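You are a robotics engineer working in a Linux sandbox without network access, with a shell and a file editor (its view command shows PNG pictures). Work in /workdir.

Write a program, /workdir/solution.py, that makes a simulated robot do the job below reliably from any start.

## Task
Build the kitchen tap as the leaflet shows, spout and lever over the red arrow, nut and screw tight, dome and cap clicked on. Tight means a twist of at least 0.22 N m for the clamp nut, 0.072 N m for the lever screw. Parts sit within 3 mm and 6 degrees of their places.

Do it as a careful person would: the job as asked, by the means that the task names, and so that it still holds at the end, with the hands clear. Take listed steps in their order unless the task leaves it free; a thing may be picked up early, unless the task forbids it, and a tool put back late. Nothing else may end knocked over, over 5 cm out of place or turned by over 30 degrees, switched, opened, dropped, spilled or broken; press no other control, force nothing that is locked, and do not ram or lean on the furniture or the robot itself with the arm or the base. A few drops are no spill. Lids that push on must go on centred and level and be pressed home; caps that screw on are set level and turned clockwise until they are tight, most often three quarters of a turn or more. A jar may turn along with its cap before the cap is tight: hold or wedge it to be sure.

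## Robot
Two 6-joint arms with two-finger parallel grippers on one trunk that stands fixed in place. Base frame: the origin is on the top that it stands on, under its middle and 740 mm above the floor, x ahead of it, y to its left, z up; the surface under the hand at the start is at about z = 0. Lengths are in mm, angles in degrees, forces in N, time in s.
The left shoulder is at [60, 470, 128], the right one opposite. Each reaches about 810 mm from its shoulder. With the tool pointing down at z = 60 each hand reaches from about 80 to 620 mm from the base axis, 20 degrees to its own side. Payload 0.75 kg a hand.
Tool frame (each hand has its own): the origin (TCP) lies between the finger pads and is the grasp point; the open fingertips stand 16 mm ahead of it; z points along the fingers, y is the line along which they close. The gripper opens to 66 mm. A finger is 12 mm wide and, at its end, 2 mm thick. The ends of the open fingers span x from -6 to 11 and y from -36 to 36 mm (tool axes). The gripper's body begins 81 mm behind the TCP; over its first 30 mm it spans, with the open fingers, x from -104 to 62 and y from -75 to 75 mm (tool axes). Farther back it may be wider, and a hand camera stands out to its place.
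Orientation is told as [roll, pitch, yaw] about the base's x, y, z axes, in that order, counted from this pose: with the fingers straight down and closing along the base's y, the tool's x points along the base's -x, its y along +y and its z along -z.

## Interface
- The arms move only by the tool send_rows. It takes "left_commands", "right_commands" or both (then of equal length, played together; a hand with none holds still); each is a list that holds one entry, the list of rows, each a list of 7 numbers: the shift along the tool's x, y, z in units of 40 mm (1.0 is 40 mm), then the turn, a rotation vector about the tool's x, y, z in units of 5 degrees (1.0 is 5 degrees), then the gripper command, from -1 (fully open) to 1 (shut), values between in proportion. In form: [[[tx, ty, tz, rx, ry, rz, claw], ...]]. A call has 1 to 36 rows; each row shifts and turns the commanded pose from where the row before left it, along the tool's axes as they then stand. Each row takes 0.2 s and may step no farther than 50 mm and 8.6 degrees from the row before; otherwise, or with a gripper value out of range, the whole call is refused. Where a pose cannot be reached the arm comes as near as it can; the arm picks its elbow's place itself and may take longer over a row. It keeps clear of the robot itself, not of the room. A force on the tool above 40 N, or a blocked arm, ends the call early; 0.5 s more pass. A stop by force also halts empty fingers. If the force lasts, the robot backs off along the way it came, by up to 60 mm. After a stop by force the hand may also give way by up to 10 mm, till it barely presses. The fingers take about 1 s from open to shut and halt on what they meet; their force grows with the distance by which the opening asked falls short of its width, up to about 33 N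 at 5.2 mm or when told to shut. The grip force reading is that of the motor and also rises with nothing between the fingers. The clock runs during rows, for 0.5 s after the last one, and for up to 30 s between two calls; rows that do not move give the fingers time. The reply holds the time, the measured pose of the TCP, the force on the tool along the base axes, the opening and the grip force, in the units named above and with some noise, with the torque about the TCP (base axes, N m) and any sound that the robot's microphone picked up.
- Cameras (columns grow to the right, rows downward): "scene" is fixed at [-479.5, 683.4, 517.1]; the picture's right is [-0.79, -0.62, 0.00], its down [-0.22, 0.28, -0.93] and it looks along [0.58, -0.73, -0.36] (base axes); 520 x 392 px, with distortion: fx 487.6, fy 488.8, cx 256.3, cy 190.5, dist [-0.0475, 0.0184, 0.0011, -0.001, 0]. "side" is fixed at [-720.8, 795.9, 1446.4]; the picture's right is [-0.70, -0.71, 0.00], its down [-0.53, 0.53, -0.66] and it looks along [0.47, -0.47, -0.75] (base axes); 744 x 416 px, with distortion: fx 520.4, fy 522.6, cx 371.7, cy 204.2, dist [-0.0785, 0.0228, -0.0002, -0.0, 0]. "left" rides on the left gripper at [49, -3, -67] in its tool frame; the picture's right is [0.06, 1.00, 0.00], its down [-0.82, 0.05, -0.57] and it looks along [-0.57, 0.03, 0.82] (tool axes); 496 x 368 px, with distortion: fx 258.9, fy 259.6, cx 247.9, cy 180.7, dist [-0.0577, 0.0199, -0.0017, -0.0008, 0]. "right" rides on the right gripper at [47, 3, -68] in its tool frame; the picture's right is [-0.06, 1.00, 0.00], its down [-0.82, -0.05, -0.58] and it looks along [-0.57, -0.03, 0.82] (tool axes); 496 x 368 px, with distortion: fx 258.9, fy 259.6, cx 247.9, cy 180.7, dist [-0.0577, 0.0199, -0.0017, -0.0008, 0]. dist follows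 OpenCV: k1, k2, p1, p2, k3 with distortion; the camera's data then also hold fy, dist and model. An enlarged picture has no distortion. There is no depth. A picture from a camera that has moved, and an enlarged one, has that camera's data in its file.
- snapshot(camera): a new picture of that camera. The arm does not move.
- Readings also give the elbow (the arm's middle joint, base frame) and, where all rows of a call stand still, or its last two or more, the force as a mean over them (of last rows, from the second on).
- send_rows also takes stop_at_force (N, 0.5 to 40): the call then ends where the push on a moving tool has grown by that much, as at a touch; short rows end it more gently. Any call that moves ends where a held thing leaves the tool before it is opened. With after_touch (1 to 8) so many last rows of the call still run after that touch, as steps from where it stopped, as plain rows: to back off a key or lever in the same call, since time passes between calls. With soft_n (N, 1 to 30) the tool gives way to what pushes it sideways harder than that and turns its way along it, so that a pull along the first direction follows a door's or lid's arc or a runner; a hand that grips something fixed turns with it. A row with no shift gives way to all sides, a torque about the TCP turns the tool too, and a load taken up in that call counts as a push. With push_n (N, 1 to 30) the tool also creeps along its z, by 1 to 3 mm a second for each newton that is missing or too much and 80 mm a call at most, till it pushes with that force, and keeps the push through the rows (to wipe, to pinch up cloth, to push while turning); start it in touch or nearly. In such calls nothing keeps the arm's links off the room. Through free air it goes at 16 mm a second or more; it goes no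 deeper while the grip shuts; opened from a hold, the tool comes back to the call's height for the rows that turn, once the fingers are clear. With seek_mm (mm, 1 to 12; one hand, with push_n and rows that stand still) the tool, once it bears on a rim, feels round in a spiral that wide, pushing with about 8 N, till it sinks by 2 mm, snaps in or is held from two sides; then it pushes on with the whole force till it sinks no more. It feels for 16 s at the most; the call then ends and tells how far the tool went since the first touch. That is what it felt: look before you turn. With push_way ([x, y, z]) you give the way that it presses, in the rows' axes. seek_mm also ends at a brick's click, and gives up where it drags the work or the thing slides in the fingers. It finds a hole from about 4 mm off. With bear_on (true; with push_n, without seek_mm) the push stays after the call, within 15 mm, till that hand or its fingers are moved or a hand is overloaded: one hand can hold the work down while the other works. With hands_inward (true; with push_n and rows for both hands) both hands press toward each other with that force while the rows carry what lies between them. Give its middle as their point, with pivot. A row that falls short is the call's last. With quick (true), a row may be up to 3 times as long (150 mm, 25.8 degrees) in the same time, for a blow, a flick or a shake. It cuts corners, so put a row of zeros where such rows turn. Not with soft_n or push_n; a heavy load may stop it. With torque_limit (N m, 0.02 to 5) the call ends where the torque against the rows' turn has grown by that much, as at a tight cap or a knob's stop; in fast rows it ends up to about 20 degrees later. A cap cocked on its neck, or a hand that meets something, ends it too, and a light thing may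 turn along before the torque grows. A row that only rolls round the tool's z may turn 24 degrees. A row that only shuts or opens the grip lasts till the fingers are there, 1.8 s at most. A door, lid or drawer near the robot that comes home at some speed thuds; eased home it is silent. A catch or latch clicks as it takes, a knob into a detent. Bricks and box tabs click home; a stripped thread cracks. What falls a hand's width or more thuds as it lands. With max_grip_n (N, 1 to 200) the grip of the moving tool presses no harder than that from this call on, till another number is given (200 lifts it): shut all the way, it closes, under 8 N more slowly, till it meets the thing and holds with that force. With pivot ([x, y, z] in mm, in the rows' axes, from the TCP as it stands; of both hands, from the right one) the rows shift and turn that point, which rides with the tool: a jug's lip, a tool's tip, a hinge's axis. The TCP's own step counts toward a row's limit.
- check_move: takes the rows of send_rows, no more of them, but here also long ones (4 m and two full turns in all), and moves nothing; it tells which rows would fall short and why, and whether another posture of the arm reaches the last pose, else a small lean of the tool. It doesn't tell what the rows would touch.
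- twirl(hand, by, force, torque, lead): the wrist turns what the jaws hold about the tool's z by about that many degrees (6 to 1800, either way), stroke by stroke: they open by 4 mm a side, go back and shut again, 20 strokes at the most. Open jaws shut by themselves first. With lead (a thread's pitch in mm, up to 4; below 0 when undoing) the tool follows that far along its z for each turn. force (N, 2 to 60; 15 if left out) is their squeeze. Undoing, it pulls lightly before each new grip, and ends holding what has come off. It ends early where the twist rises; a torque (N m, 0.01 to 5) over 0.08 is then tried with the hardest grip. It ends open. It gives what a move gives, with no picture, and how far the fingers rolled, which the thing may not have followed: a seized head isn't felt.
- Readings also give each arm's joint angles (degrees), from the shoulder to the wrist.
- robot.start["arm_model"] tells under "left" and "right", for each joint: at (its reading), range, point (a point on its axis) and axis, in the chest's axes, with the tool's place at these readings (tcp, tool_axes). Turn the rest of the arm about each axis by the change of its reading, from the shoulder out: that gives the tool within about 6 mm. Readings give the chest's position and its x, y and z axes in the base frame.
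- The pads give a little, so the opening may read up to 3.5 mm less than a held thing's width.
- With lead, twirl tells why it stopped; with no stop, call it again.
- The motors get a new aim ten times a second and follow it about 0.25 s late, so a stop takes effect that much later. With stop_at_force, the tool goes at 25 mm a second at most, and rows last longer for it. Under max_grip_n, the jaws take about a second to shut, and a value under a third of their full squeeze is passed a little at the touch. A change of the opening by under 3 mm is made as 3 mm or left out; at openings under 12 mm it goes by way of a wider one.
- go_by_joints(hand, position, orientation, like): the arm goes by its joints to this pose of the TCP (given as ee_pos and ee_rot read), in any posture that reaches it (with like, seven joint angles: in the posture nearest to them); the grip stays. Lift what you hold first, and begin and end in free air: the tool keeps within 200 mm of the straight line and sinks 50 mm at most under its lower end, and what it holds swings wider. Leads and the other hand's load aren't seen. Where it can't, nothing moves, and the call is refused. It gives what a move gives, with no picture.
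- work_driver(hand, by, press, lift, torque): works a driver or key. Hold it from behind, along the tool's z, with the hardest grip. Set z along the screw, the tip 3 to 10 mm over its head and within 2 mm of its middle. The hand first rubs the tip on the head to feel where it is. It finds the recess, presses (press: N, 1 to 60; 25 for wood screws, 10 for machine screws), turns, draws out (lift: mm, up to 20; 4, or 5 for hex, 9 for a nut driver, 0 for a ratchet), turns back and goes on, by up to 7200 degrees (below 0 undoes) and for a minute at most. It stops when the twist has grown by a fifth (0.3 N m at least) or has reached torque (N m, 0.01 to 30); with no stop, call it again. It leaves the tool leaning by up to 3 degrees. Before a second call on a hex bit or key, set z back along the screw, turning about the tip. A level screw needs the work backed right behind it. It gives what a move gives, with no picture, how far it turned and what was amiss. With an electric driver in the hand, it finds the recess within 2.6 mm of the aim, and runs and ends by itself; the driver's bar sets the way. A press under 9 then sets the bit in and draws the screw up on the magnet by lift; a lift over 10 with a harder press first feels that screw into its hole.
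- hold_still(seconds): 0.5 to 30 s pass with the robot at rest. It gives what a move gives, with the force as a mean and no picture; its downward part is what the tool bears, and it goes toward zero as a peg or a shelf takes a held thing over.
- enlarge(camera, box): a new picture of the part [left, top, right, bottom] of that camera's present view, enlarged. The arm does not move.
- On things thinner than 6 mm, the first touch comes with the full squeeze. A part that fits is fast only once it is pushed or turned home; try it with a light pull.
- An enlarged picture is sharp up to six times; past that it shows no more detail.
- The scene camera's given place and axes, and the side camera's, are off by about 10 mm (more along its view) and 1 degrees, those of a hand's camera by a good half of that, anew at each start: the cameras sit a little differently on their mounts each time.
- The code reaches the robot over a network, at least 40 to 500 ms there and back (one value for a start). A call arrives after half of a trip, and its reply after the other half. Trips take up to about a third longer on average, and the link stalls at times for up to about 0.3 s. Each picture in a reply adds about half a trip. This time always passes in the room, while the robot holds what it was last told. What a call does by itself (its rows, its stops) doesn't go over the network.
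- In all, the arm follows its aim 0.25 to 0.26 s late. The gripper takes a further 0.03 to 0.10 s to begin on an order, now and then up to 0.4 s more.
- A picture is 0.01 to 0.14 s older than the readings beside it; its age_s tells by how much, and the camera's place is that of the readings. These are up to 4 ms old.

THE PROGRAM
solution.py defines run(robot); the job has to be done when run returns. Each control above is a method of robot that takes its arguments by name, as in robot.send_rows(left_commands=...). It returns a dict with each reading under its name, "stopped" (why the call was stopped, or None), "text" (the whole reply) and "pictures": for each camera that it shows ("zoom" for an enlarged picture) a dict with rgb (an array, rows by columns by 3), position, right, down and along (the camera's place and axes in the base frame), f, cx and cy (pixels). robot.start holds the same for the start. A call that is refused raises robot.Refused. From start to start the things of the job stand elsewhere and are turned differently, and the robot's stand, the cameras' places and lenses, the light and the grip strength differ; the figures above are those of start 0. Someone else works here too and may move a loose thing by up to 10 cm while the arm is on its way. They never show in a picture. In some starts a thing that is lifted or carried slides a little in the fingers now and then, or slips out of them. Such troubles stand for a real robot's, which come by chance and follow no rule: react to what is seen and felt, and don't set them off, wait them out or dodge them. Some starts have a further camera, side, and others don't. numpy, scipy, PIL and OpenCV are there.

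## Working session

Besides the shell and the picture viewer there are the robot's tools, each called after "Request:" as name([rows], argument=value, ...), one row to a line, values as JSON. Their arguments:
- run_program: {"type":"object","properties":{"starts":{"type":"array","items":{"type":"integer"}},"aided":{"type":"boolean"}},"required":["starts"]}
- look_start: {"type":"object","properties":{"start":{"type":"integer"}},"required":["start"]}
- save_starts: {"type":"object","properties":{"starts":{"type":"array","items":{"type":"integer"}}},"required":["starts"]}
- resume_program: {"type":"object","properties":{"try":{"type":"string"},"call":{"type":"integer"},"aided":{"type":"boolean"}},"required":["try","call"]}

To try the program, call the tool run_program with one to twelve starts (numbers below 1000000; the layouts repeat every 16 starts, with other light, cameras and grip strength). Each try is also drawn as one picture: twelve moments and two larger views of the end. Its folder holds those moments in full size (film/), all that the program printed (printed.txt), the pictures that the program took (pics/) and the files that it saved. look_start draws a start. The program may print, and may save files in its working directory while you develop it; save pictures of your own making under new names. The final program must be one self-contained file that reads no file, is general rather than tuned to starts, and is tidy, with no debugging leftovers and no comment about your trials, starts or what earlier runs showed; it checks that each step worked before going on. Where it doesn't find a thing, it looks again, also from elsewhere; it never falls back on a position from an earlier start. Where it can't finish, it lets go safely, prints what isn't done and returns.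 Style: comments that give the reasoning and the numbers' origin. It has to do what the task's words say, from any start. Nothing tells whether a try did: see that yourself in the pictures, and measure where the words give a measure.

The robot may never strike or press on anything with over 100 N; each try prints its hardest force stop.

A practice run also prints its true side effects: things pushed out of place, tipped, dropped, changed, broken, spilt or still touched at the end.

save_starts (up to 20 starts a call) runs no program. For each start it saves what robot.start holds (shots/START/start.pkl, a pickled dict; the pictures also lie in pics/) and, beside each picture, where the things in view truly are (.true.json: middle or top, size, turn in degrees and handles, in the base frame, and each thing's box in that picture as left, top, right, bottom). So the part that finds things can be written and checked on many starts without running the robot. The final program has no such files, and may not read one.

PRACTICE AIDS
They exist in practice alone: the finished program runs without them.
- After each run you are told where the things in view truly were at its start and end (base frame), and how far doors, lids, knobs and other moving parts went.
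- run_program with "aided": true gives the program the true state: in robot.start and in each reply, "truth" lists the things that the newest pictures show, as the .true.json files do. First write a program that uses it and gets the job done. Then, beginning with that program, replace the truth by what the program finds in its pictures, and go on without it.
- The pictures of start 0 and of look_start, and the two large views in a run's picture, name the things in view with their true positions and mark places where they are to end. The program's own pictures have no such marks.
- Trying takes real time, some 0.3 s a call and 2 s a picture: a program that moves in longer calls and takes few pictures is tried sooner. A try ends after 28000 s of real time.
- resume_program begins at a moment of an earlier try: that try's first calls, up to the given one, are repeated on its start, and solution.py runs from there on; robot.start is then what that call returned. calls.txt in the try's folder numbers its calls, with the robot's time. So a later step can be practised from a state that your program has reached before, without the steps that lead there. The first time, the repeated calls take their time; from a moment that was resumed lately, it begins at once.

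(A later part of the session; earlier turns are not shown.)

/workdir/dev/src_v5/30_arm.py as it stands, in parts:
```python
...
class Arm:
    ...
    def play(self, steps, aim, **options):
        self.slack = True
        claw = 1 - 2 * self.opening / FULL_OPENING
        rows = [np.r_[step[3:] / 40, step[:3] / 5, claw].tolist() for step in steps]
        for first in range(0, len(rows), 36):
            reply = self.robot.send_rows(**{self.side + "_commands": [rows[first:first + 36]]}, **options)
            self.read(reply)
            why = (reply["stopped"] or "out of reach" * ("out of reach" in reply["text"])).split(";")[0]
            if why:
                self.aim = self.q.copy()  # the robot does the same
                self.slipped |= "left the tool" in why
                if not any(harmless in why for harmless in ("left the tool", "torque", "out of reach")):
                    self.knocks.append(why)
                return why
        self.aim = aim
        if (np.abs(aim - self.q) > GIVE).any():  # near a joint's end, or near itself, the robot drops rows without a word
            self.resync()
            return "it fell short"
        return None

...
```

```bash
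cd /workdir; cat src/80_handling.py src/90_job.py
```

```text
# ---------------------------------------------------------------- taking parts and putting them down

HOVER = 45  # from this far above its grip, the hand's camera sees a part whole, above the fingers
SLIDES = (40, 70, 100)  # lengths that free a part from the slab: a ring straight out, a small part past its end
OFF_AXIS = 1.0  # what gets turned is held this near the wrist's axis, just inside the fingertips' edge
HELD = np.array([4, 4, 4, 2, 2, 2])  # how far a part may settle in the fingers: degrees, then mm


def grip_on(part, yaw, pitch):
    """The tool's pose in the part's frame."""
    aside, waist = OFF_AXIS if part in (NUT, SCREW) else TIP[0], part.waist
    if abs(pitch) > 30 and part is not SCREW:  # the corner of a slanted fingertip reaches farther
        waist += 3 if abs(pitch) < 120 else -3
    return shift(Z * waist) @ attitude(yaw, pitch) @ shift((-aside, 0, part.bite - TIP[2]))


def turns_for(part, T, to_fit):
    """How the fingers may be turned about the axis of a part that lies at T, and slant against it.

    To stand a part up, the hand leans one way as it takes it, and the other way as it puts it down.
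    """
    if part is SCREW:
        pitches = (-42, -47) if to_fit else np.array([0, 12, -12, 24, -24, 36, -36]) - lean(T)
        turns = list(itertools.product(part.yaws, pitches))
        return turns + [(yaw + 180, -pitch) for yaw, pitch in turns if not to_fit]
    if part.toppled(T):
        turns = [(yaw, side * (lean(T) - slant)) for yaw in part.yaws for side in (1, -1) for slant in range(-10, 60, 5)]
        return [(yaw, pitch) for yaw, pitch in turns if not to_fit and abs((T @ attitude(yaw))[2, 1]) < 0.2
                and (part is not LEVER or attitude(yaw, pitch)[0, 2] > 0)]  # it is tipped over the end of its bar
    pitches = (0, 12, -12, 24, -24) if not to_fit else (0, 10, -10) if part is SPOUT else (0,)
    return list(itertools.product(part.yaws, pitches))


def grips_for(part, T, to_fit):
    if part is LEVER and 45 < lean(T) < 135 and not to_fit:  # on its side, only the hub's two faces are free
        over_hub = shift(apply(T, Z * 9) + Z * 8)
        return [inv(T) @ over_hub @ attitude(heading(T) + yaw) @ shift(-TIP) for yaw in (0, 180)]
    return [grip_on(part, yaw, pitch) for yaw, pitch in turns_for(part, T, to_fit)]


def rakes_for(part, T, way, hooked):
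    """Poses from which the shut fingers slide a part at T that way: with their tips in its bore, or behind it."""
    skin, bore = apply(T, part.skin), part.pieces[-1]
    middle, radius = skin.mean(0) * [1, 1, 0], np.linalg.norm(bore.corners[0])
    if hooked and not (bore.hole and radius > 10 and lean(T) < 20):
        return
    behind = middle + way * (((skin - middle) @ way).min() - 7)
    tips = apply(T, Z * (bore.high - 5)) + way * (radius - 6) if hooked else behind
    for slant, pitch, yaw in itertools.product((0, 15, 30) if hooked else (0, -15), (0, 24, -24, 36, -36), (90, -90)):
        corner = Z * 5 * math.sin(math.radians(abs(pitch)))  # the tips are 10 mm wide
        yield shift(tips + corner) @ turn(cross(Z, way) * slant) @ attitude(swing(Z, X, way) + yaw, pitch) @ shift(-TIP)


def slant_of(held):
    return lean(DOWN @ held)


def held_sideways(part, held):
    return slant_of(held) > 33 and part is not SCREW


class Handling(Survey):
    """Chooses grips, and takes parts and puts them down."""

    def __init__(self, robot):
        super().__init__(robot)
        self.failures, self.dice = 0, np.random.default_rng(0)

    def ranked(self, options):
        """Options by their cost, which counts for less after each failure, so that others get their turn."""
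        costs = [cost + self.dice.uniform(0, 4 * max(0, self.failures - 1)) for cost, _ in options]
        return [options[k][1] for k in np.argsort(costs, kind="stable")]

    def opening_for(self, part):
        return min(FULL_OPENING, part.span + 16)

    def grips(self, arm, part, T, room, to_fit):
        """The ways in which an arm can take a part lying at T, the roomiest first."""
        options = []
        for grip in grips_for(part, T, to_fit):
            path = [arm.solve(shift(Z * rise) @ T @ grip, spare=5) for rise in (0, 20, HOVER)]
            if all(q is not None and abs(q[3]) < 80 for q in path):
                gap = min(room.gap(arm, q, self.opening_for(part), bench=False) for q in path)
                if gap > 1:
                    slant = 4 * slant_of(grip) if to_fit or part.toppled(T) else lean(T @ grip @ DOWN)
                    awkward = slant / 4 + 30 * abs((T @ grip)[2, 1]) + max(0, 40 - path[-1][2]) / 4
                    gap = min(gap, 14, arm.chain.off_foot(path[0]))
                    options.append((awkward + effort(arm.q, path[-1]) / 2 - gap, grip))
        return self.ranked(options)

    def ways_to(self, arm, part, held, T, rise, period, room):
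        """Poses like T, but for turns that don't matter, to which the arm can lower a part that it holds so."""
        options = []
        for yaw in range(0, 360, period or 15):
            goal = shift(T[:3, 3]) @ turn(Z * yaw) @ pose(T[:3, :3])
            path = [arm.solve(shift(Z * height) @ goal @ inv(held), spare=6) for height in (0, rise)]
            if all(q is not None and abs(q[3]) < 80 for q in path):
                load = load_of(part, held) if T[2, 3] < SLAB_TOP else None
                gap = min(room.gap(arm, q, self.opening_for(part), load, bench=False) for q in path)
                if gap > 6:
                    awkward = abs(path[0][5]) / 30 + abs(path[0][3]) / 15 + max(0, 45 - path[-1][2]) / 4
                    options.append((awkward - min(gap, 20), goal))
        return self.ranked(options)

    def level_with_top(self, part):
        """The part's height when its underside is level with the top of the tap as built before it."""
        tops = [other.seat + other.corners[:, 2].max() for other in before(part) if other is not SPOUT]
        return max(tops + [BODY_TOP]) - part.corners[:, 2].min()

    def ways_home(self, part, held):
        rise = self.level_with_top(part) + 10 - part.seat
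        return self.ways_to(self.fitter, part, held, self.home(part), rise, part.period, self.room(part, at_tap=True))

    def fitting_grip(self, part, T, room):
        """A grip by which the part can go straight from T onto the tap, or None."""
        grips = self.grips(self.fitter, part, T, room, True)[:8]
        return next((grip for grip in grips if self.ways_home(part, inv(grip))), None)

    def free_spots(self, arm, room, later):
        """Bare places on the bench that this arm shares with the fitting one, the roomiest first."""
        spots = grid(np.arange(90, 560, 10), np.arange(-400, 400, 10), 0)
        far = np.max([np.linalg.norm((spots - a.chain.shoulder)[:, :2], axis=1) for a in (arm, self.fitter)], 0)
        spots, far = spots[(far > 200) & (far < 570)], far[(far > 200) & (far < 570)]
        worth = sum(r.distance(spots + Z * 10, 60) + r.distance(spots + Z * 130, 110) / 2 for r in (room, later))
        worth -= far.clip(480) / 3 + np.linalg.norm(spots - self.stand[:3, 3], axis=1) / 20
        while len(spots):
            best = spots[worth.argmax()]
            yield best
            apart = np.linalg.norm(spots - best, axis=1) > 35
            spots, worth = spots[apart], worth[apart]

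    def staging_place(self, arm, part, held):
        """Where an arm that holds the part so can leave it for the fitting arm, or None."""
        room, later = self.room(part), self.room(part, before(part))
        for spot in itertools.islice(self.free_spots(arm, room, later), 12):
            goals = self.ways_to(arm, part, held, shift(spot) @ part.rests[0], HOVER, 0, room)
            for goal in goals[:1 if len(part.yaws) > 6 else None]:
                if self.fitting_grip(part, goal, later) is not None:
                    return goal
        return None

    def any_place(self, arm, part):
        """Where a part can be put down at all: as it should lie, or as near to that as the hand can lean."""
        room, rest, axis = self.room(), part.rests[0], X if arm.by_faces else Y
        hangings = sorted((pose((DOWN @ turn(axis * angle) @ arm.held)[:3, :3]) for angle in range(-68, 69, 4)),
                          key=lambda T: abs(lean(T) - lean(rest)))
        for T in [rest] + [shift(-Z * apply(T, part.corners)[:, 2].min()) @ T for T in hangings]:
            for spot in itertools.islice(self.free_spots(arm, room, room), 25):
                for goal in self.ways_to(arm, part, arm.held, shift(spot) @ T, HOVER, 0, room):
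                    return goal
        raise Trouble(f"there is no place to put the {part.name} down")

    def put_aside(self, arm):
        goal = self.staging_place(arm, arm.part, arm.held)
        self.set_down(arm, self.any_place(arm, arm.part) if goal is None else goal)

    def bring(self, part):
        """Move a part to where the fitting arm can take it in the way that it has to go on."""
        T, room = self.places[part], self.room(part)
        ways = [(arm, grip) for arm in self.nearest(T[:3, 3]) for grip in self.grips(arm, part, T, room, False)[:8]]
        if not ways:
            return self.rake_out(part)
        staged = (way for way in ways if self.staging_place(way[0], part, inv(way[1])) is not None)
        arm, grip = next(staged, min(ways, key=lambda way: slant_of(way[1])))
        self.take(arm, part, grip)
        self.put_aside(arm)

    def under_slab(self, points):
        return GAP.holds(apply(inv(self.stand), points)).any()

    def ways_out(self, part, room):
        """Level moves that slide a part into the open without its meeting anything, the best first."""
        body, options = load_of(part, self.places[part]), []
        for move in np.vstack([far * compass(np.arange(0, 360, 15)) for far in SLIDES]):
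            gaps = np.array([room.distance(body + move * share, 30).min() for share in np.linspace(0, 1, 15)])
            if gaps.min() > min(gaps[0] - 1.5, 4) and not self.under_slab(body + move):
                reach = min(math.dist(body.mean(0) + move, arm.chain.shoulder) for arm in self.arms)
                options.append((max(0, reach - 520) / 4 + np.linalg.norm(move) / 20 - gaps[7:].mean(), move))
        return self.ranked(options)

    def can_slide(self, arm, T, move, opening, room):
        """Whether the hand has room to come down to T, slide along and rise again."""
        path = (arm.solve(shift(step) @ T, 5) for step in (Z, Z * 20, Z * HOVER, move / 2, move, move + Z * HOVER))
        return all(q is not None and abs(q[3]) < 80 and room.gap(arm, q, opening, bench=False) > 1 for q in path)

    def rake_out(self, part):
        """Where the fingers cannot get round a part, slide it out with their shut tips."""
        room = self.room(part)
        for hooked, move in itertools.product((True, False), self.ways_out(part, room)):
            for T in rakes_for(part, self.places[part], unit(move), hooked):
                for arm in (arm for arm in self.nearest(T[:3, 3]) if self.can_slide(arm, T, move, 0, room)):
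                    self.forget(part)  # it has to be seen afresh, however far it comes along
                    arm.opening = 0
                    self.hover(arm, T, HOVER)
                    arm.settle(shift(Z * 14) @ T, across=0.8)
                    arm.sink(T, TIP, 2, TOUCH)
                    arm.slide(move)
                    return arm.lift(HOVER)
        self.lose(part, "lies where neither hand can take it")

    def close_on(self, arm, part, grip):
        """Come down round a part from above it and shut the fingers."""
        T = self.places[part]
        over_waist = part.span / 2 if lean(T) > 45 else min(part.corners[:, 2].max(), 48) - part.waist
        arm.settle(shift(Z * (over_waist + 8)) @ T @ grip, across=1.0)
        left = arm.sink(shift(Z * 0.5) @ T @ grip, TIP, 5, TOUCH)
        if left > part.bite:
            raise Trouble(f"the fingers do not get down round the {part.name}")
        arm.grip(0, max_grip_n=200)
        held = inv(arm.tool) @ self.places.pop(part)
        arm.part, arm.held, arm.slipped = part, shift(-Y * apply(held, Z * part.waist)[1]) @ held, False
        if not arm.holding:
            raise Trouble(f"the {part.name} is not between the fingers")

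    def take(self, arm, part, grip):
        arm.opening = self.opening_for(part)
        self.travel(arm, arm.solve(shift(Z * HOVER) @ self.places[part] @ grip))
        self.relook(arm, part)
        T, way_out = self.places[part], None
        if self.under_slab(apply(T, part.skin)):  # lifted from there, it would be stripped from the fingers
            room = self.room(part)
            moves = (move for move in self.ways_out(part, room) if self.can_slide(arm, T @ grip, move, part.span, room))
            way_out = next(moves, None)
        self.close_on(arm, part, grip)
        if way_out is not None:
            arm.slide(way_out)
        arm.lift(35)
        self.check_hold(arm)

    def check_hold(self, arm):
        """Measure how the part sits in the fingers; it may have slid or swung. Tells whether that showed."""
        part, T = arm.part, arm.tool @ arm.held
        if not arm.holding:
            raise Trouble(f"the {part.name} is not in the fingers")
        if held_sideways(part, arm.held):  # chrome shows few edges from the side
            return False
        view = arm.look(apply(T, part.corners), 8)
        fit = fit_part(view, part, [T], 6, HELD / (2.5 if part is SCREW else 1))
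        if fit.share < 0.7 and part is not SCREW:  # a screw looks the same when it swings towards the camera
            pivot = arm.tool @ shift(apply(arm.held, Z * part.waist))
            guesses = [pivot @ turn(Y * angle) @ inv(pivot) @ T for angle in range(-40, 41, 8)]
            moved = fit_part(view, part, guesses, 12, HELD)
            fit = moved if moved.share > 0.6 and worth(moved) > 1.4 * worth(fit) else fit
        sure = fit.share > 0.5 and fit.count > 25
        if sure:
            was, now = (apply(P, Z * part.waist) - view.camera[:3, 3] for P in (T, fit.pose))
            back = (unit(now) * np.linalg.norm(was) - now) * (part is SCREW)  # too small to show its distance
            arm.held = inv(arm.tool) @ shift(back) @ same_way(part, fit.pose, T)
        return sure

    def let_go(self, arm, rise=45):
        part = arm.part
        self.places[part], arm.part = arm.tool @ arm.held, None
        arm.relax()
        arm.grip(self.opening_for(part), max_grip_n=200)
        arm.lift(rise)

    def roll_over(self, arm):
        """Tip a part that stands on its rim over onto its foot, letting it pivot between the fingertips."""
        part, T = arm.part, arm.tool @ arm.held
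        axis, pads = unit(cross(T[:3, 2], Z)), TIP - Z * part.bite / 2
        rim = T[:3, 3] + cross(T[:3, 2], axis) * part.span / 2
        start = apply(arm.tool, pads)
        arm.grip(0, max_grip_n=4)
        for angle in np.arange(0, lean(T) - 20, 5):
< truncated lines 269-376 >
...ol @ arm.held
            arm.relax()
            arm.lift(top + 10 - height)
        else:
            raise Trouble(f"the {part.name} does not find its way on")
        force = PUSH_HOME if part is CARTRIDGE else TOUCH + 2
        lower(part.seat + 5, 2 if part is SCREW else 5, force)
        lower(part.seat - 2, 2, force)
        if part in (DOME, CAP):
            arm.press(apply(arm.held, foot), PUSH_HOME)
        self.let_go(arm, 20 if part in THREADS else 45)

    def hole_offset(self, part):
        """Where the stem's hole is, by the lever, in one picture with the screw.

        The loose lever droops, so the stem is under the middle of its socket, 1 mm behind its hole.
        """
        if part is not SCREW:
            return np.zeros(3)
        view = self.fitter.look(self.home(SCREW)[:3, 3], 22)
        fit = fit_part(view, LEVER, [self.places[LEVER]], 3, [2, 2, 1, 1.5, 1.5, 1])
        offset = (apply(fit.pose, Z * 6) - self.stand[:3, 3]) * [1, 1, 0]
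        return offset.clip(-2, 2) * (fit.share > 0.6)

    def straddle(self, part, T):
        """Bring the open fingers down round a part on the tap, unless they are there already.

        They must stay off the part's seat: drawn down on it by the thread, they rub and feign a twist.
        """
        arm, middle = self.fitter, TIP * Z

        def near(across, upright):
            move, twist = arm.miss(T, middle)
            return math.hypot(*move[:2]) < across and abs(move[2]) < upright and np.linalg.norm(twist) < 3

        arm.opening = self.opening_for(part)
        for attempt in range(4):
            if attempt or not near(4, 8):
                if apply(arm.tool, middle)[2] < T[2, 3]:
                    arm.lift(12)
                self.hover(arm, T, max(16, LEVER.entry + 24 - T[2, 3]))
                arm.settle(shift(Z * 16) @ T, middle, across=1.0, tries=6)
                arm.sink(shift(Z * 6) @ T, middle, 3, TOUCH)
            arm.poise(T, middle)
            if near(1.8, 2.5):
                return
        raise Trouble(f"the fingers do not get round the {part.name}")

    def tighten(self, part):
        """Turn the nut or the screw in strokes of the wrist. Returns the twist that it bore in the end."""
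        arm, thread = self.fitter, THREADS[part]
        flats, proud = heading(self.places[part]), self.places[part][2, 3] - part.seat
        starts = [shift(apply(self.home(part), Z * thread.tips)) @ attitude(flats + yaw) @ shift((-OFF_AXIS, 0, -TIP[2]))
                  for yaw in range(0, 360, part.period or 5)]
        start = max((T for T in starts if arm.solve(T, 6) is not None), key=lambda T: arm.solve(T)[5], default=None)
        if start is None:
            raise Trouble(f"the {part.name} is out of reach")
        stiff, pulls, missed = False, [], 0
        for _ in range(40):  # the screw needs eight strokes of 300 degrees, and then a few pulls
            self.straddle(part, shift(Z * (max(0, proud - 1.5) - 0.7 * stiff)) @ start)  # a full stroke sinks 0.7 mm
            wound = arm.aim[5]
            arm.grip(0, max_grip_n=200 if stiff else thread.squeeze)
            too_high = apply(arm.tool, TIP * Z)[2] > part.seat + max(0, proud) + thread.tips + 1.5
            missed = missed + 1 if too_high or abs(arm.width - part.span) > 3.5 else 0
            if missed > 4:
                raise Trouble(f"the {part.name} is not between the fingers")
            if stiff and not missed:
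                twist = self.pull_tight(thread.torque)
                stiff = twist > 0.75 * thread.torque
                pulls += [twist] * bool(stiff)
            elif not missed:
                stopped = arm.roll(wound + 140, 15, torque_limit=0.8 * thread.torque)
                proud -= thread.pitch * (wound - arm.q[5]) / 360
                stiff = bool(stopped) or arm.twist > thread.torque or proud < -1.5
                pulls = pulls if wound - arm.q[5] < 120 else []  # if it ran on that far, it had only seemed tight
            lost = arm.width < part.span - 3.5
            arm.grip(self.opening_for(part), max_grip_n=200)
            if lost:  # fingers that snap off the head can turn it back a little
                self.setbacks.append(f"the fingers slid off the {part.name}")
                pulls = pulls[:2]
                arm.lift(15)
            # The less the twist is over what is asked, the more pulls it takes to be sure of it.
            elif len(pulls) > 1 and max(pulls[1:]) > (1.65 - 0.1 * len(pulls)) * thread.torque:
                arm.lift(45)
                return max(pulls[1:])
            arm.roll(arm.aim[5] - wound)
        raise Trouble(f"the {part.name} turns but does not get tight")

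    def pull_tight(self, torque):
        """Turn on in small steps. Returns the twist reached, or 0 if the thread still runs freely.

        On the screw the fingers slip, and bite best as the head's corners pass, so this goes on for 60 degrees.
        """
        arm, felt, best = self.fitter, [], 0
        began = arm.tool[:3, 3]
        while len(felt) < 40 and best <= 1.45 * torque and np.linalg.norm(arm.tool[:3, 3] - began) < 3:
            arm.roll(1.5)
            felt.append(arm.twist - WRIST_FRICTION)
            best = max(best, np.mean(felt[-5:]) - 0.04 / math.sqrt(len(felt[-5:])))  # less twice the noise
            if len(felt) > 15 and best < 0.4 * torque:
                return 0
        return best

    def feel_screw(self):
        """The screw's pose on the tap, by a touch on its head; in pictures its mirror image misleads."""
        arm, head = self.fitter, SCREW.corners[:, 2].max()
        grip = shift(Z * head) @ DOWN @ shift(-TIP)
        arm.opening = 0
        for goal in self.ways_home(SCREW, inv(grip))[:1]:
            self.hover(arm, goal @ grip, 24)
            arm.settle(shift(Z * 12) @ goal @ grip, across=1.0, tries=6)
            proud = arm.sink(shift(-4 * Z) @ goal @ grip, TIP, 1.0, TOUCH + 1) - 3.2  # the pads give 0.8 mm
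            arm.relax()
            arm.lift(30)
            if proud > -2:
                self.places[SCREW] = shift(Z * proud) @ self.home(SCREW)
                return shift(Z * proud)
        self.lose(SCREW, "is not in the lever")

    def tamp(self, part):
        """Press a part home with the fingertips on its top."""
        arm, (arm.opening, height) = self.fitter, SHOULDERS[part]
        for yaw in part.yaws:
            grip = shift(Z * height) @ attitude(yaw) @ shift(-TIP)
            for goal in self.ways_home(part, inv(grip))[:1]:
                above = max(self.level_with_top(part) - height, self.places[part][2, 3]) - part.seat
                above += 28 if part is CARTRIDGE else 10  # clear of its stem
                self.hover(arm, goal @ grip, above + 10)
                arm.settle(shift(Z * above) @ goal @ grip, across=0.8, tries=6)
                arm.sink(shift(-2 * Z) @ goal @ grip, TIP, 2.5, 2 * TOUCH)
                arm.press(TIP, PUSH_HOME + 3)
                arm.relax()
                return arm.lift(above + 30)
        raise Trouble(f"the {part.name} is out of reach")

    def align(self, part, angle):
        """Turn a part on the tap clockwise by a few degrees."""
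        arm, T = self.fitter, self.places[part]
        grips = self.grips(arm, part, T, self.room(part, at_tap=True), True)
        if not grips:
            raise Trouble(f"the {part.name} is out of reach")
        arm.opening = self.opening_for(part)
        self.hover(arm, T @ grips[0], HOVER)
        self.close_on(arm, part, grips[0])
        goal = arm.q[5] - angle
        for _ in range(4):
            arm.roll(np.clip(arm.q[5] - goal, -4, 4))
            if abs(arm.q[5] - goal) < 0.4 or abs(arm.twist) > 0.3:
                break
        self.let_go(arm)

    def measure(self, part):
        """Look at the tap from the side, where heights show, for the part's pose on it."""
        if part is SCREW:
            return self.feel_screw()
        arm, home = self.fitter, self.home(part)
        arm.opening = FULL_OPENING
        for q in itertools.islice(self.clear_viewpoints(arm, home[:3, 3], (200,), (-25,)), 0, 9, 4):
            self.travel(arm, q)
            fit = fit_on_tap(arm.look(apply(home, part.corners), 12), part, home)
            if fit.share > 0.4 and fit.pose[2, 3] > part.seat - 3:  # any lower, it is the part beneath
                self.places[part] = same_way(part, fit.pose, home)
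                return inv(home) @ self.places[part]
        self.lose(part, "is not on the tap")

    def bearing(self, part):
        """How far the spout or the lever points off the arrow. From the side, a finger would hide the spout."""
        if part is LEVER:
            return heading(self.measure(LEVER))
        home = self.home(SPOUT)
        for slant in (0, -12, 12):
            if arm := self.face(apply(home, HANDLES[SPOUT]), (240, 290), [PLUMB + slant]):
                off = swivel(arm.look(apply(home, HANDLES[SPOUT]), 95), home)
                if off is not None:
                    self.places[SPOUT] = home @ turn(Z * off)
                    return off
        raise Trouble("the spout does not show over the arrow")

    def point(self, part):
        """Swing the spout or the lever over the arrow, by shutting the fingers gently round it there."""
        arm = self.fitter
        straight = 1.4 if part is SPOUT else 3  # that keeps its middle within 2 mm; the task allows 3 mm and 6 degrees
        for attempt in range(8):
            off = self.bearing(part)
            if abs(off) < min(straight + attempt / 2, 5):
                return
            T = self.home(part) @ turn(Z * (off - np.clip(off, -8, 8)))  # the open fingers span 10 each way
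            room, grip = self.room(part), shift(HANDLES[part]) @ DOWN @ shift(-TIP)
            ways = [(room.gap(arm, q, FULL_OPENING), yaw) for yaw in (0, 180)
                    if (q := arm.solve(T @ grip @ turn(Z * yaw), 6)) is not None]
            if not ways or max(ways)[0] < 2:
                break
            arm.opening, T = FULL_OPENING, T @ grip @ turn(Z * max(ways)[1])
            self.hover(arm, T, HOVER)
            arm.settle(shift(Z * 26) @ T, across=1.0, tries=6)
            if arm.sink(T, TIP, 4, TOUCH) < 3:
                arm.grip(0, rest=10, max_grip_n=10)
                drawn = arm.miss(T)[0] @ T[:3, 1]  # a stiff part draws the soft arm aside instead
                arm.poise(arm.tool @ shift(Y * drawn), TIP)
            arm.relax()
            arm.grip(FULL_OPENING, max_grip_n=200)
            arm.lift(HOVER)
        raise Trouble(f"the {part.name} does not stay over the arrow")

    def install(self, part):
        """Put a part on, unless it is there, and work on it till it is seen to be home."""
        arm = self.fitter
        if not self.on_tap(part):
            self.fetch(part)
            self.put_on(part)
        elif part in THREADS:
            self.measure(part)
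        if part in THREADS:
            self.twists[part] = self.tighten(part)
        for attempt in range(5):
            off = self.measure(part)
            if off[2, 3] < 1.5 and (arm.clicked or part not in (DOME, CAP) or attempt > 1):  # the task allows 3 mm
                return
            self.corrections[part] += 1
            if part in THREADS or self.corrections[part] > 8:  # what still does not go is not forced
                break
            if part in (CARTRIDGE, LEVER) and abs(heading(off)) > 3 and attempt % 2 == 0:  # its key or square binds
                self.align(part, heading(off))
            else:
                self.tamp(part)
        raise Trouble(f"the {part.name} does not go home")

    def recover(self):
        """After trouble: empty hands go up and open; what is still held goes back on the bench."""
        for arm in self.arms:
            if arm.part and not arm.holding:
                part, arm.part = arm.part, None
                self.last_seen[part] = (arm.tool @ arm.held)[:3, 3]
                if math.dist(self.last_seen[part][:2], self.stand[:2, 3]) < 15:  # it may have fallen into place
                    self.places[part] = self.home(part)
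            if arm is self.busy and arm.tool[2, 3] < 220:
                arm.relax()
                if not arm.part:
                    arm.grip(arm.width + 10, max_grip_n=200)
                arm.lift(50)
            if arm.part:
                self.put_aside(arm)

    def persist(self, step, *arguments, tries=10):
        """Take a step till it works out, setting the hands right after each failure."""
        for self.failures in range(tries):
            try:
                if self.trouble:
                    self.recover()
                    self.trouble = None
                return step(*arguments)
            except Trouble as trouble:
                self.trouble = trouble
                self.setbacks.append(str(trouble))
        raise self.trouble

    def try_to(self, step, *arguments, tries):
        """Like persist, but a failure is only noted for the report."""
        try:
            self.persist(step, *arguments, tries=tries)
        except (Trouble, self.robot.Refused) as trouble:
            self.faults.append(str(trouble))

    def build(self):
        self.persist(self.get_bearings, tries=2)
        self.persist(self.survey, tries=3)
        self.persist(self.calibrate, self.other(self.fitter), (190, 230), (0, 15, 30), 3)
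        self.persist(self.calibrate, self.fitter, (170, 200), (-30, -12, 6, 24), 6)
        for part in filter(self.in_the_way, PARTS):
            with contextlib.suppress(Trouble):  # it gets another chance when its turn comes
                self.persist(self.clear_away, part, tries=6)
        for part in PARTS:
            self.persist(self.install, part)
            self.done.append(part)
            if part is SPOUT:
                with contextlib.suppress(Trouble):  # it swivels, and is checked again at the end
                    self.persist(self.point, SPOUT, tries=2)
        for part in HANDLES:  # tightening may have dragged them round
            self.try_to(self.point, part, tries=2)

    def stand_back(self):
        for arm in self.arms:
            self.park(arm)


def run(robot):
    job = Job(robot)
    job.try_to(job.build, tries=1)
    job.try_to(job.stand_back, tries=4)
    faults = job.faults + [f"the {part.name} is not fitted" for part in PARTS if part not in job.done]
    faults += [f"the {part.name} bore only {twist:.3f} N m before the fingers slipped"
               for part, twist in job.twists.items() if twist < THREADS[part].torque]
    borne = " and ".join(f"the {part.name} bore {twist:.3f} N m" for part, twist in job.twists.items())
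    if setbacks := collections.Counter(job.setbacks + [knock for arm in job.arms for knock in arm.knocks]):
        print("On the way: " + "; ".join(f"{setback} ({count}x)" for setback, count in setbacks.items()))
    print("Not done: " + "; ".join(faults) if faults else f"The tap is built; {borne}.")
```

View /workdir/runs/069_start255/film.png

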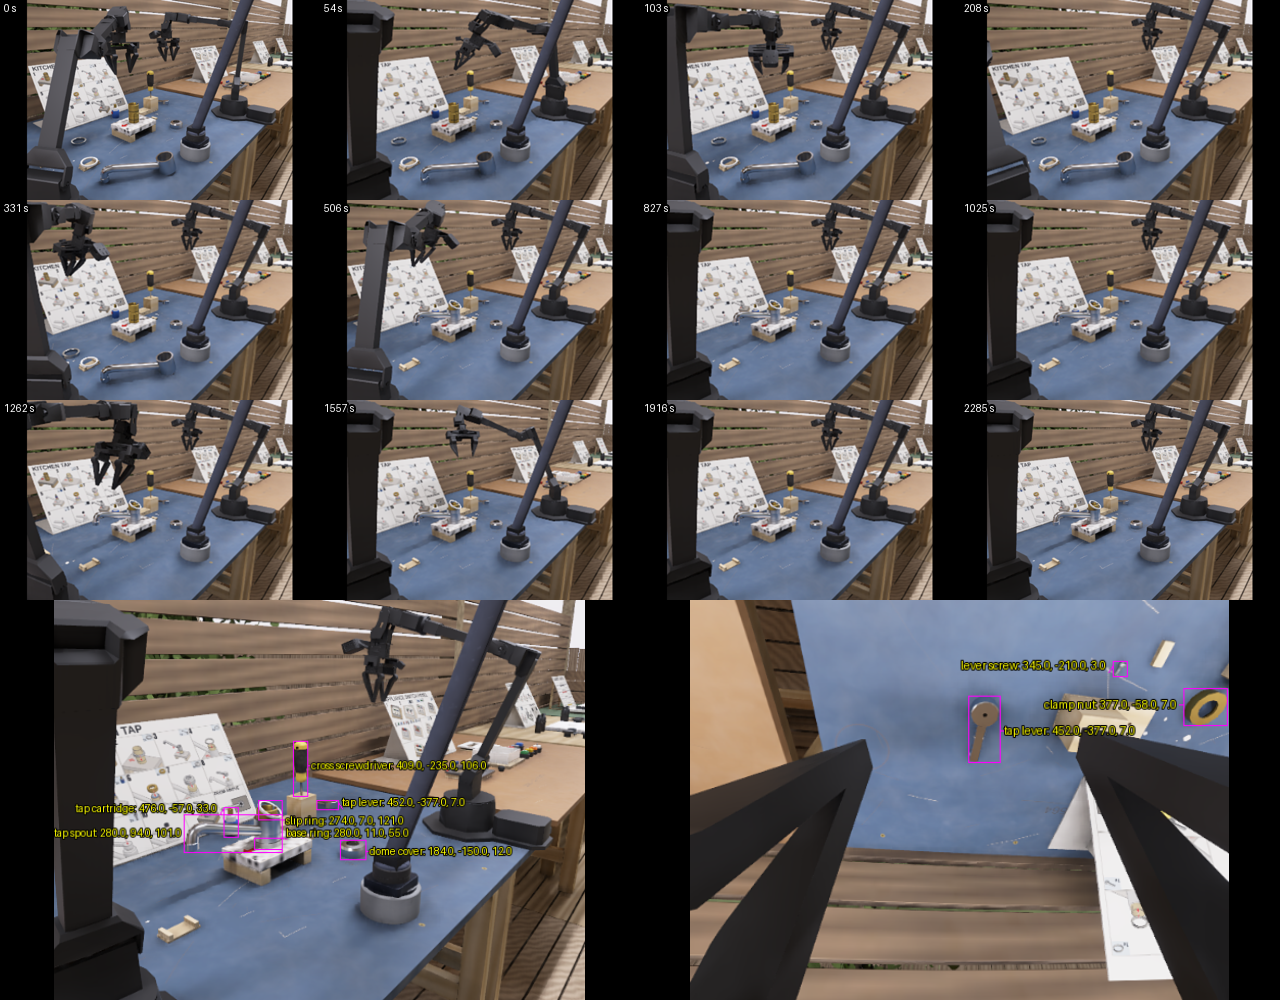

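```bash
cd /workdir && sed -n 265,292p src/80_handling.py; sed -n 1,95p src/90_job.py
```

```text
        start = apply(arm.tool, pads)
        arm.grip(0, max_grip_n=4)
        for angle in np.arange(0, lean(T) - 20, 5):
            goal = rim + rot(axis * angle) @ (start - rim) - Z * 3
            arm.nudge((goal - apply(arm.tool, pads)).clip(-4, 4), point=pads)

    def set_down(self, arm, goal):
        part = arm.part
        self.hover(arm, goal @ inv(arm.held), 35)
        doubt = 5 if self.check_hold(arm) else 20
        arm.settle(shift(Z * doubt) @ goal @ inv(arm.held), arm.held[:3, 3], across=3)
        if arm.sink(shift(-Z) @ goal @ inv(arm.held), arm.held[:3, 3], 2, TOUCH - 1) > doubt + 3:
            self.clutter = np.vstack([self.clutter, goal[:3, 3]])  # something has been put there
            raise Trouble(f"the {part.name} does not get down to the bench")
        if part is DOME and lean(goal) > 45:  # top-heavy, it would fall back
            self.roll_over(arm)
        self.let_go(arm)
        self.places[part] = shift((self.places[part] - goal)[:3, 3] * [1, 1, 0]) @ goal
        if held_sideways(part, arm.held) or abs(lean(goal) - lean(part.rests[0])) > 10:
            self.forget(part)  # it has yet to be seen how it settled

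    def hover(self, arm, T, rise):
        """Go to above a pose, with the shoulder so far back that it need only come forward from there."""
        high, low = arm.solve(shift(Z * rise) @ T, 0), arm.solve(T, 0)
        if high is None or low is None:
            raise Trouble(f"the {arm.side} arm cannot get there")
        high[1] = min(high[1], low[1])
        self.travel(arm, high)


# ---------------------------------------------------------------- building the tap

# Tightening: the torque that the task asks, the grip for running the thread down, which slips before
# it can strip it, the thread's pitch, and the fingertips' height over the part's origin.
Thread = collections.namedtuple("Thread", "torque squeeze pitch tips")
THREADS = {NUT: Thread(0.22, 12, 1.5, 5), SCREW: Thread(0.072, 25, 0.8, 0.8)}
WRIST_FRICTION = 0.025  # what the wrist reads while it turns freely
PUSH_HOME = 31  # push fits take up to 25 N, and friction adds to the reading
# Where the fingertips press a part down: how far apart they are, and the height of its top face there.
SHOULDERS = {BASE_RING: (48, 10), SPOUT: (46, 48), SLIP_RING: (46, 5), CARTRIDGE: (17, 48), DOME: (36, 24),
             LEVER: (16, 18), CAP: (0, 10.5)}
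# Where the fingertips go to swing a part: just under the middle of the spout's tube, and of the lever's bar.
HANDLES = {SPOUT: (120, 0, 52), LEVER: (62, 0, 7)}


class Job(Handling):
    """Puts the parts on in order, and checks each before the next."""

    def __init__(self, robot):
        super().__init__(robot)
        self.done, self.twists, self.faults, self.setbacks = [], {}, [], []
        self.corrections = collections.Counter()
        self.trouble = None  # the failure that has yet to be recovered from

    def need(self, part):
        if not self.locate(part):
            raise Trouble(f"the {part.name} is nowhere to be seen")

    def clear_away(self, part):
        self.need(part)
        self.bring(part)

    def in_the_way(self, part):
        """Whether the tap, once built as far as this part, would keep both hands from it."""
        later = self.room(part, before(part))
        return part in self.places and not any(self.grips(arm, part, self.places[part], later, False) for arm in self.arms)

    def fetch(self, part):
        if self.failures in (4, 7):  # after so many, the place where it lies may be to blame
            self.clear_away(part)
        for _ in range(5):
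            self.need(part)
            grip = self.fitting_grip(part, self.places[part], self.room(part))
            if grip is not None:
                return self.take(self.fitter, part, grip)
            self.bring(part)
        raise Trouble(f"the {part.name} cannot be taken in the way that it has to go on")

    def put_on(self, part):
        arm, top, foot = self.fitter, self.level_with_top(part), Z * part.corners[:, 2].min()

        def lower(height, step, force):
            arm.sink(at(height), apply(arm.held, foot), step, force)
            return (arm.tool @ arm.held)[2, 3] - height

        def at(height):
            return shift(aside + Z * (height - part.seat)) @ goals[0] @ inv(arm.held)

        # Stopped on a rim, a part is 5 mm short, less what the pads give. The screw would keel over if let go there.
        pace, short = (0.9, 1.9) if part is SCREW else (1.5, 3)
        for miss in (0, 0, 0.8, -0.8, 0, 1.5, -1.5):  # a single camera is least sure of distance
            aside, goals = np.zeros(3), self.ways_home(part, arm.held)
            if not goals:
                raise Trouble(f"the {part.name} cannot go on as it is held")
            self.hover(arm, at(top - 10), 24)
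            sure = self.check_hold(arm)
            arm.settle(at(top + 9), apply(arm.held, foot), across=1.0, tries=5)
            if not (self.check_hold(arm) or sure):
                raise Trouble(f"the {part.name} sits askew in the fingers")
            sight = unit(apply(arm.tool @ arm.held, foot) - (arm.tool @ arm.mount)[:3, 3])
            aside = miss * unit(sight * [1, 1, 0]) + self.hole_offset(part)
            arm.heard = ""
            if top > part.entry + 10:
                lower(part.entry + 7, 4, TOUCH)
            if lower(part.entry - 5, pace, TOUCH) < short or part is CAP:
                break
            height = (arm.tool @ arm.held)[2, 3]
            if part is SCREW and height > part.entry + 1:
                # Its tip is on the lever now, which tells where on the line of sight it is.
                farther = np.clip((top - 0.8 - height) / min(sight[2], -0.3), -2, 2)
                arm.held = inv(arm.tool) @ shift(sight * farther) @ arm.tool @ arm.held
            arm.relax()
            arm.lift(top + 10 - height)
        else:
            raise Trouble(f"the {part.name} does not find its way on")
        force = PUSH_HOME if part is CARTRIDGE else TOUCH + 2
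        lower(part.seat + 5, 2 if part is SCREW else 5, force)
        lower(part.seat - 2, 2, force)
        if part in (DOME, CAP):
            arm.press(apply(arm.held, foot), PUSH_HOME)
        self.let_go(arm, 20 if part in THREADS else 45)

    def hole_offset(self, part):
```

```bash
cd /workdir && cat src/30_arm.py; cat dev/pm.py; awk '$2>440 && $2<530' runs/069_start255/calls.txt | tr '\n' ';' | sed 's/ s / /g; s/send_rows/r/g'; ls runs/069_start255/pics | grep png | sed -n '100,135p' | tr '\n' ' '
```

```text
# ---------------------------------------------------------------- one arm

# What the readings do not know: the base's tilt and shift, the six joints' zero errors, and the
# camera's tilt and shift on its mount. These are their likely sizes, from the robot's description.
ERROR_SPREAD = np.array([0.6] * 3 + [4.0] * 3 + [1.2, 1.0, 1.0, 3.0, 2.5, 3.0] + [0.6] * 3 + [6, 6, 12])
FULL_OPENING = 66.0
SHOULDER = np.eye(6)[1]
GIVE = np.array([4, 6, 7, 4, 3.2, 8])  # each joint stays within so many degrees of its command, even under load
TOUCH = 6.5  # friction alone makes Fz read up to 4 N while the hand sinks
TIP = np.array([3.7, 0, 15.8])  # midway between the fingertips, which end a little off the tool's axis


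def camera_pose(picture):
    axes = np.array([picture["right"], picture["down"], picture["along"]]).T
    return pose(Rotation.from_matrix(axes).as_matrix(), picture["position"])


class Arm:
    """Moves one arm by true poses. q holds the joint angles as read, aim those commanded."""

    def __init__(self, robot, side):
        self.robot, self.side = robot, side
        self.chain = Chain(robot.start, side)
        self.lens = robot.start["pictures"][side]
        self.told_mount = inv(self.chain.tool) @ camera_pose(self.lens)
        self.set_errors(np.zeros(len(ERROR_SPREAD)))
        self.heard, self.slipped = "", False
        self.knocks = []
        self.read(robot.start)
        self.aim, self.slack = self.q.copy(), True  # slack: the shoulder may be anywhere in its play
        self.opening = FULL_OPENING
        self.part, self.held = None, None  # what is in the fingers, and its pose in the tool's frame

    def set_errors(self, errors):
        self.errors = errors
        self.base = shift(self.chain.shoulder) @ from_six(errors[:6]) @ shift(-self.chain.shoulder)
        self.zeros = errors[6:12]
        self.mount = self.told_mount @ from_six(errors[12:])

    def tool_at(self, q):
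        return self.base @ self.chain.forward(q + self.zeros)

    @property
    def tool(self):
        return self.tool_at(self.q)

    @property
    def clicked(self):
        return "snap" in self.heard or "click" in self.heard

    @property
    def by_faces(self):
        """Whether the part is held by its top and its foot, and not by its wall."""
        return abs(self.held[1, 2]) > 0.7

    @property
    def holding(self):
        if self.part is None or self.slipped:
            return False
        return abs(self.width + 1 - (self.part.corners[:, 2].max() if self.by_faces else self.part.span)) < 4

    @property
    def twist(self):
        """The torque against a clockwise turn. About the tool's own axis, only the last joint's friction shows."""
        return -self.moment @ self.chain.forward(self.q)[:3, 2]

    def solve(self, T, spare=3.0):
        """Joint readings at which the tool truly has this pose, or None."""
        q = self.chain.inverse(inv(self.base) @ T)
        q = None if q is None else q - self.zeros
        return q if self.chain.allows(q, spare) else None

    def joints_from(self, told):
        """Poses are reported finer than joint angles, except where the elbow is nearly straight."""
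        q = self.chain.inverse(told)
        return q if q is not None and np.abs(q - self.q).max() < 3 else self.q

    def joints_of(self, picture):
        return self.joints_from(camera_pose(picture) @ inv(self.told_mount))

    def read(self, reply):
        side = self.side
        self.q = np.array(reply[side + "_joint angles"])[JOINTS]
        attitude = Rotation.from_euler("xyz", reply[side + "_ee_rot"], degrees=True).as_matrix()
        self.q = self.joints_from(pose(attitude, reply[side + "_ee_pos"]) @ DOWN)
        self.force = np.array(reply.get(side + "_mean force", reply[side + "_force"]))
        self.moment = np.array(reply[side + "_moment"])
        self.width = reply[side + "_width"]
        self.heard += reply.get("heard", "")

    def steps(self, path):
        poses = [self.chain.forward(q) for q in path]
        return np.array([to_six(inv(a) @ b) for a, b in zip(poses, poses[1:])])

    def send(self, aims, speed=40.0, rest=0, **options):
        """Command a line of joint angles at so many mm a row. Returns why it ended early, or None."""
        path = [self.aim]
        for aim in aims:
            last = path[-1]
            turns, shifts = np.linalg.norm(self.steps(np.linspace(last, aim, 9)).reshape(8, 2, 3), axis=2).max(0) * 8
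            size = max(shifts, 5.5 * turns, 5.5 * np.abs(aim - last).max())
            count = max(1, math.ceil(size / speed))  # 40 mm go with 7.3 degrees, under a row's 50 and 8.6
            path += list(np.linspace(last, aim, count + 1)[1:])
        return self.play(self.steps(path + [path[-1]] * rest), path[-1], **options)

    def play(self, steps, aim, **options):
        self.slack = True
        claw = 1 - 2 * self.opening / FULL_OPENING
        rows = [np.r_[step[3:] / 40, step[:3] / 5, claw].tolist() for step in steps]
        for first in range(0, len(rows), 36):
            reply = self.robot.send_rows(**{self.side + "_commands": [rows[first:first + 36]]}, **options)
            self.read(reply)
            why = (reply["stopped"] or "out of reach" * ("out of reach" in reply["text"])).split(";")[0]
            if why:
                self.aim = self.q.copy()  # the robot does the same
                self.slipped |= "left the tool" in why
                if not any(harmless in why for harmless in ("left the tool", "torque", "out of reach")):
                    self.knocks.append(why)
                return why
        self.aim = aim
        if (np.abs(aim - self.q) > GIVE).any():  # near a joint's end, or near itself, the robot drops rows without a word
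            self.resync()
            return "it fell short"
        return None

    def roll(self, angle, step=20, **options):
        """Turn the last joint alone, clockwise as seen along the fingers; its reading then falls."""
        count = max(1, math.ceil(abs(angle) / step))
        return self.play([np.r_[0, 0, angle / count, 0, 0, 0]] * count, self.aim - np.eye(6)[5] * angle, **options)

    def hoist(self, q):
        """A command that leaves the tool no lower than q has it, whichever way the shoulder came."""
        return q - SHOULDER * math.hypot(*(apply(self.tool_at(q), self.chain.wrist_in_tool) - self.chain.shoulder)[:2]) / 200

    def follow(self, path):
        """Go through these joint angles, in free air."""
        why = self.send([self.hoist(q) for q in path], 28 if self.part else 40)
        if why and self.part and self.slipped:
            raise Trouble(f"the {self.part.name} slipped out of the fingers")
        if why:
            raise Trouble(f"the {self.side} arm was stopped on its way: {why}")

    def levers(self, point):
        """How the tool turns and a point of it moves for a degree of each joint."""
        at, columns = apply(self.tool, point), []
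        for link, axis, on_axis in zip(self.chain.links(self.q + self.zeros), self.chain.axes, self.chain.points):
            axis = (self.base @ link)[:3, :3] @ axis
            columns.append(np.r_[axis, np.radians(cross(axis, at - apply(self.base @ link, on_axis)))])
        return np.array(columns).T

    def change_for(self, move, twist=(0, 0, 0), point=TIP):
        """The change of joint angles that shifts a point of the tool and turns the tool about it."""
        at = apply(self.tool, point)
        now, then = (self.chain.inverse(inv(self.base) @ T @ self.tool)
                     for T in (np.eye(4), shift(at + move) @ turn(twist) @ shift(-at)))
        if now is None or then is None:
            raise Trouble(f"the {self.side} arm is at the end of its reach")
        return wrap(then - now)

    def but_shoulder(self, change, point):
        """The change of the other joints that comes nearest to doing the same."""
        levers = self.levers(point) * np.c_[[1, 1, 1, 2, 2, 0.5]]
        return np.insert(np.linalg.lstsq(np.delete(levers, 1, 1), levers @ change, rcond=None)[0], 1, 0)

    def nudge(self, move, twist=(0, 0, 0), point=TIP, speed=6.0):
        """A fine move that never takes the shoulder back.

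        On the forward side of its play the shoulder's friction bears a push; on the other side
        it gives way at once and tilts the tool.
        """
        change = self.change_for(move, twist, point)
        if change[1] < 0:
            change = self.but_shoulder(change, point)
        if self.slack:
            change[1] += max(0, self.q[1] - self.aim[1] - 0.4)
        why = self.send([self.aim + change], speed)
        self.slack = False
        return why

    def miss(self, T, point=TIP):
        return apply(T, point) - apply(self.tool, point), rotvec(T @ inv(self.tool))

    def settle(self, T, point=TIP, across=0.5, upright=2.0, tries=14):
        """Come down on a pose from above, till a point of the tool is within so many mm of its place."""
        for _ in range(tries):
            move, twist = self.miss(T, point)
            if math.hypot(*move[:2]) < across and move[2] > -upright and np.linalg.norm(twist) < 0.6 + across / 2:
                return True
            gain = 0.8 if move[2] < -8 else 0.55
            move[2] = min(0, move[2] + 1.2)  # the arm creeps on by that much
            if self.nudge(move * gain, twist * gain, point) or self.force[2] > 2 * TOUCH:
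                raise Trouble(f"the {self.side} hand met something on its way down")
        return False

    def sink(self, T, point, step, force):
        """Lower a point of the tool onto its place in T, or till Fz reads that force. Returns the mm left."""
        behind = 0.0
        while True:
            move, twist = self.miss(T, point)
            if move[2] > -0.5 or self.force[2] > force or behind > 4 + force / 2 or math.hypot(*move[:2]) > 5:
                return -move[2]
            down = min(step, 0.3 - move[2])
            aside = (move - move.clip(-0.2, 0.2)).clip(-1.2, 1.2) / 2  # a stuck joint that is pushed on jumps
            if self.nudge(np.r_[aside[:2], -down], twist.clip(-1, 1) * 0.3, point):
                return -self.miss(T, point)[0][2]
            behind = max(0.0, 0.9 * behind + down - (self.miss(T, point)[0][2] - move[2]))

    def press(self, point, force):
        """Bear straight down till Fz reads that force. Shoulder and elbow give about 0.25 degrees per N m."""
        for _ in range(12):
            if self.force[2] > force - 1 or self.clicked:
                break
            torques = -np.degrees(self.levers(point)[5]) / 1000 * min(6, force - self.force[2])
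            if self.send([self.aim + torques * [0, 0.12, 0.25, 0, 0, 0]], 4):
                break

    def slide(self, move):
        """Move the tool along the bench, while the robot keeps it bearing down lightly."""
        aims = [self.aim + self.change_for(move * share) for share in (0.25, 0.5, 0.75, 1)]
        self.send(aims, 3, push_n=4, push_way=(-self.tool[2, :3]).tolist())
        self.resync()

    def relax(self):
        """Stop pushing; otherwise the hand would plunge as the fingers open."""
        self.send([self.q - 0.6 * SHOULDER], 6)

    def poise(self, T, point):
        """Bring a point of the tool to rest at its place in T, from a few mm off.

        In the middle of its play the shoulder does not creep. The elbow still sticks and slips,
        so the place has to hold for two calls running.
        """
        self.send([np.where(SHOULDER, (self.q + self.hoist(self.q)) / 2, self.aim)], 12)
        was_there = False
        for _ in range(18):
            move = self.miss(T, point)[0]
            if move[2] < 0 and self.force[2] > TOUCH:
                move[2] = 0
            there = math.hypot(*move[:2]) < 1.2 and abs(move[2]) < 0.8
            if there and was_there:
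                break
            step, was_there = (move / 2).clip(-1, 1) * (not there), there
            self.send([self.aim + self.but_shoulder(self.change_for(step, point=point), point)], 6)

    def lift(self, rise):
        path = raised(self, self.q, self.tool[2, 3] + rise, 12)
        return self.send([self.hoist(q) for q in path[1:]], 14)

    def grip(self, opening, rest=3, **options):
        self.opening = float(np.clip(opening, 0, FULL_OPENING))
        self.send([], rest=rest, **options)

    def resync(self):
        """After the robot's own routines the command is unknown; only this call sets it outright."""
        aim = self.q - 0.6 * SHOULDER
        T = self.chain.forward(aim)
        attitude = Rotation.from_matrix((T @ DOWN)[:3, :3]).as_euler("xyz", degrees=True)
        with contextlib.suppress(self.robot.Refused):
            self.read(self.robot.go_by_joints(hand=self.side, position=T[:3, 3].tolist(), orientation=attitude.tolist(),
                                              like=np.insert(aim, 2, 0).tolist()))
            self.aim = aim

    def picture(self, low, high):
        """An enlarged picture of the view between two corners, given as shares of its size."""
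        box = np.round(np.array([low, high]) * self.lens["rgb"].shape[1::-1]).astype(int)
        return View(self, self.robot.enlarge(camera=self.side, box=box.ravel().tolist())["pictures"]["zoom"])

    def look(self, points, margin=10.0):
        """A picture enlarged on these points, with a margin in mm."""
        size = np.array(self.lens["rgb"].shape[1::-1])
        seen = apply(inv(self.tool @ self.mount), np.atleast_2d(points))
        depth = np.maximum(seen[:, 2:], 20)
        flat = seen[:, :2] / depth
        flat = flat * (1 + self.lens["dist"][0] * np.minimum((flat ** 2).sum(1, keepdims=True), 1))
        at, pad = [self.lens["cx"], self.lens["cy"]] + self.lens["f"] * flat, self.lens["f"] * margin / depth
        low, high = ((at - pad).min(0) / size).clip(0, 1), ((at + pad).max(0) / size).clip(0, 1)
        half = max((high - low).max(), 1 / 6) / 2  # no detail is gained past six times
        middle = np.clip((low + high) / 2, half, 1 - half)
        return self.picture(middle - half, middle + half)
"""pm.py RUN cols scale idx.. : own pictures of a clean run -> v/a.png"""
import glob,os,cv2,sys
sys.path.insert(0,'dev')
from mont import mont
run='runs/'+sys.argv[1]
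fs=sorted([f for f in glob.glob(run+'/pics/*.png') if not os.path.basename(f).startswith('000')],key=lambda f:int(os.path.basename(f).split('_')[0]))
calls=[l.split() for l in open(run+'/calls.txt') if 'enlarge' in l]
ims=[]
for i in map(int,sys.argv[4:]):
    im=cv2.resize(cv2.imread(fs[i]),(496,368)); cv2.putText(im,f'{i} #{calls[i][0]} {calls[i][1]}s',(3,20),0,.7,(0,0,255),2); ims.append(im)
mont(ims,'v/a.png',int(sys.argv[2]),float(sys.argv[3]))
307 440.8 r;308 441.6 r;309 442.6 r;310 443.5 r;311 444.6 r;312 446.0 r;313 447.9 r;314 449.7 r;315 449.9 enlarge;316 453.8 r;317 454.0 enlarge;318 457.3 r;319 457.4 enlarge;320 459.7 r;321 460.8 r;322 461.7 r;323 462.6 r;324 463.7 r;325 464.8 r;326 466.5 r;327 468.4 r;328 468.6 enlarge;329 477.0 r;330 477.2 enlarge;331 479.1 r;332 480.0 r;333 481.4 r;334 483.9 r;335 486.3 r;336 488.6 r;337 488.8 enlarge;338 490.2 r;339 490.4 enlarge;340 494.6 r;341 494.7 enlarge;342 496.0 r;343 497.3 r;344 499.2 r;345 502.4 r;346 502.5 enlarge;347 502.8 enlarge;348 503.1 enlarge;349 503.4 enlarge;350 503.6 enlarge;351 506.3 r;352 506.5 enlarge;353 506.8 enlarge;354 507.0 enlarge;355 507.3 enlarge;356 507.6 enlarge;357 509.4 r;358 509.6 enlarge;359 509.9 enlarge;360 510.2 enlarge;361 510.5 enlarge;362 510.7 enlarge;363 515.6 r;364 516.4 go_by_joints;365 519.5 r;366 519.7 enlarge;367 520.0 enlarge;368 520.3 enlarge;369 520.5 enlarge;370 520.8 enlarge;371 523.0 r;372 523.2 enlarge;373 523.5 enlarge;374 523.8 enlarge;375 524.1 enlarge;376 524.3 enlarge;1048_zoom.png 1049_zoom.png 1050_zoom.png 1054_zoom.png 1055_zoom.png 1056_zoom.png 1057_zoom.png 1058_zoom.png 105_zoom.png 1060_zoom.png 1061_zoom.png 1063_zoom.png 1064_zoom.png 1065_zoom.png 1067_zoom.png 1069_zoom.png 106_zoom.png 1073_zoom.png 1074_zoom.png 1075_zoom.png 1076_zoom.png 1077_zoom.png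 1079_zoom.png 1080_zoom.png 1081_zoom.png 1082_zoom.png 1083_zoom.png 1087_zoom.png 1088_zoom.png 1089_zoom.png 1090_zoom.png 1091_zoom.png 1093_zoom.png 1094_zoom.png 1095_zoom.png 1096_zoom.png 
```

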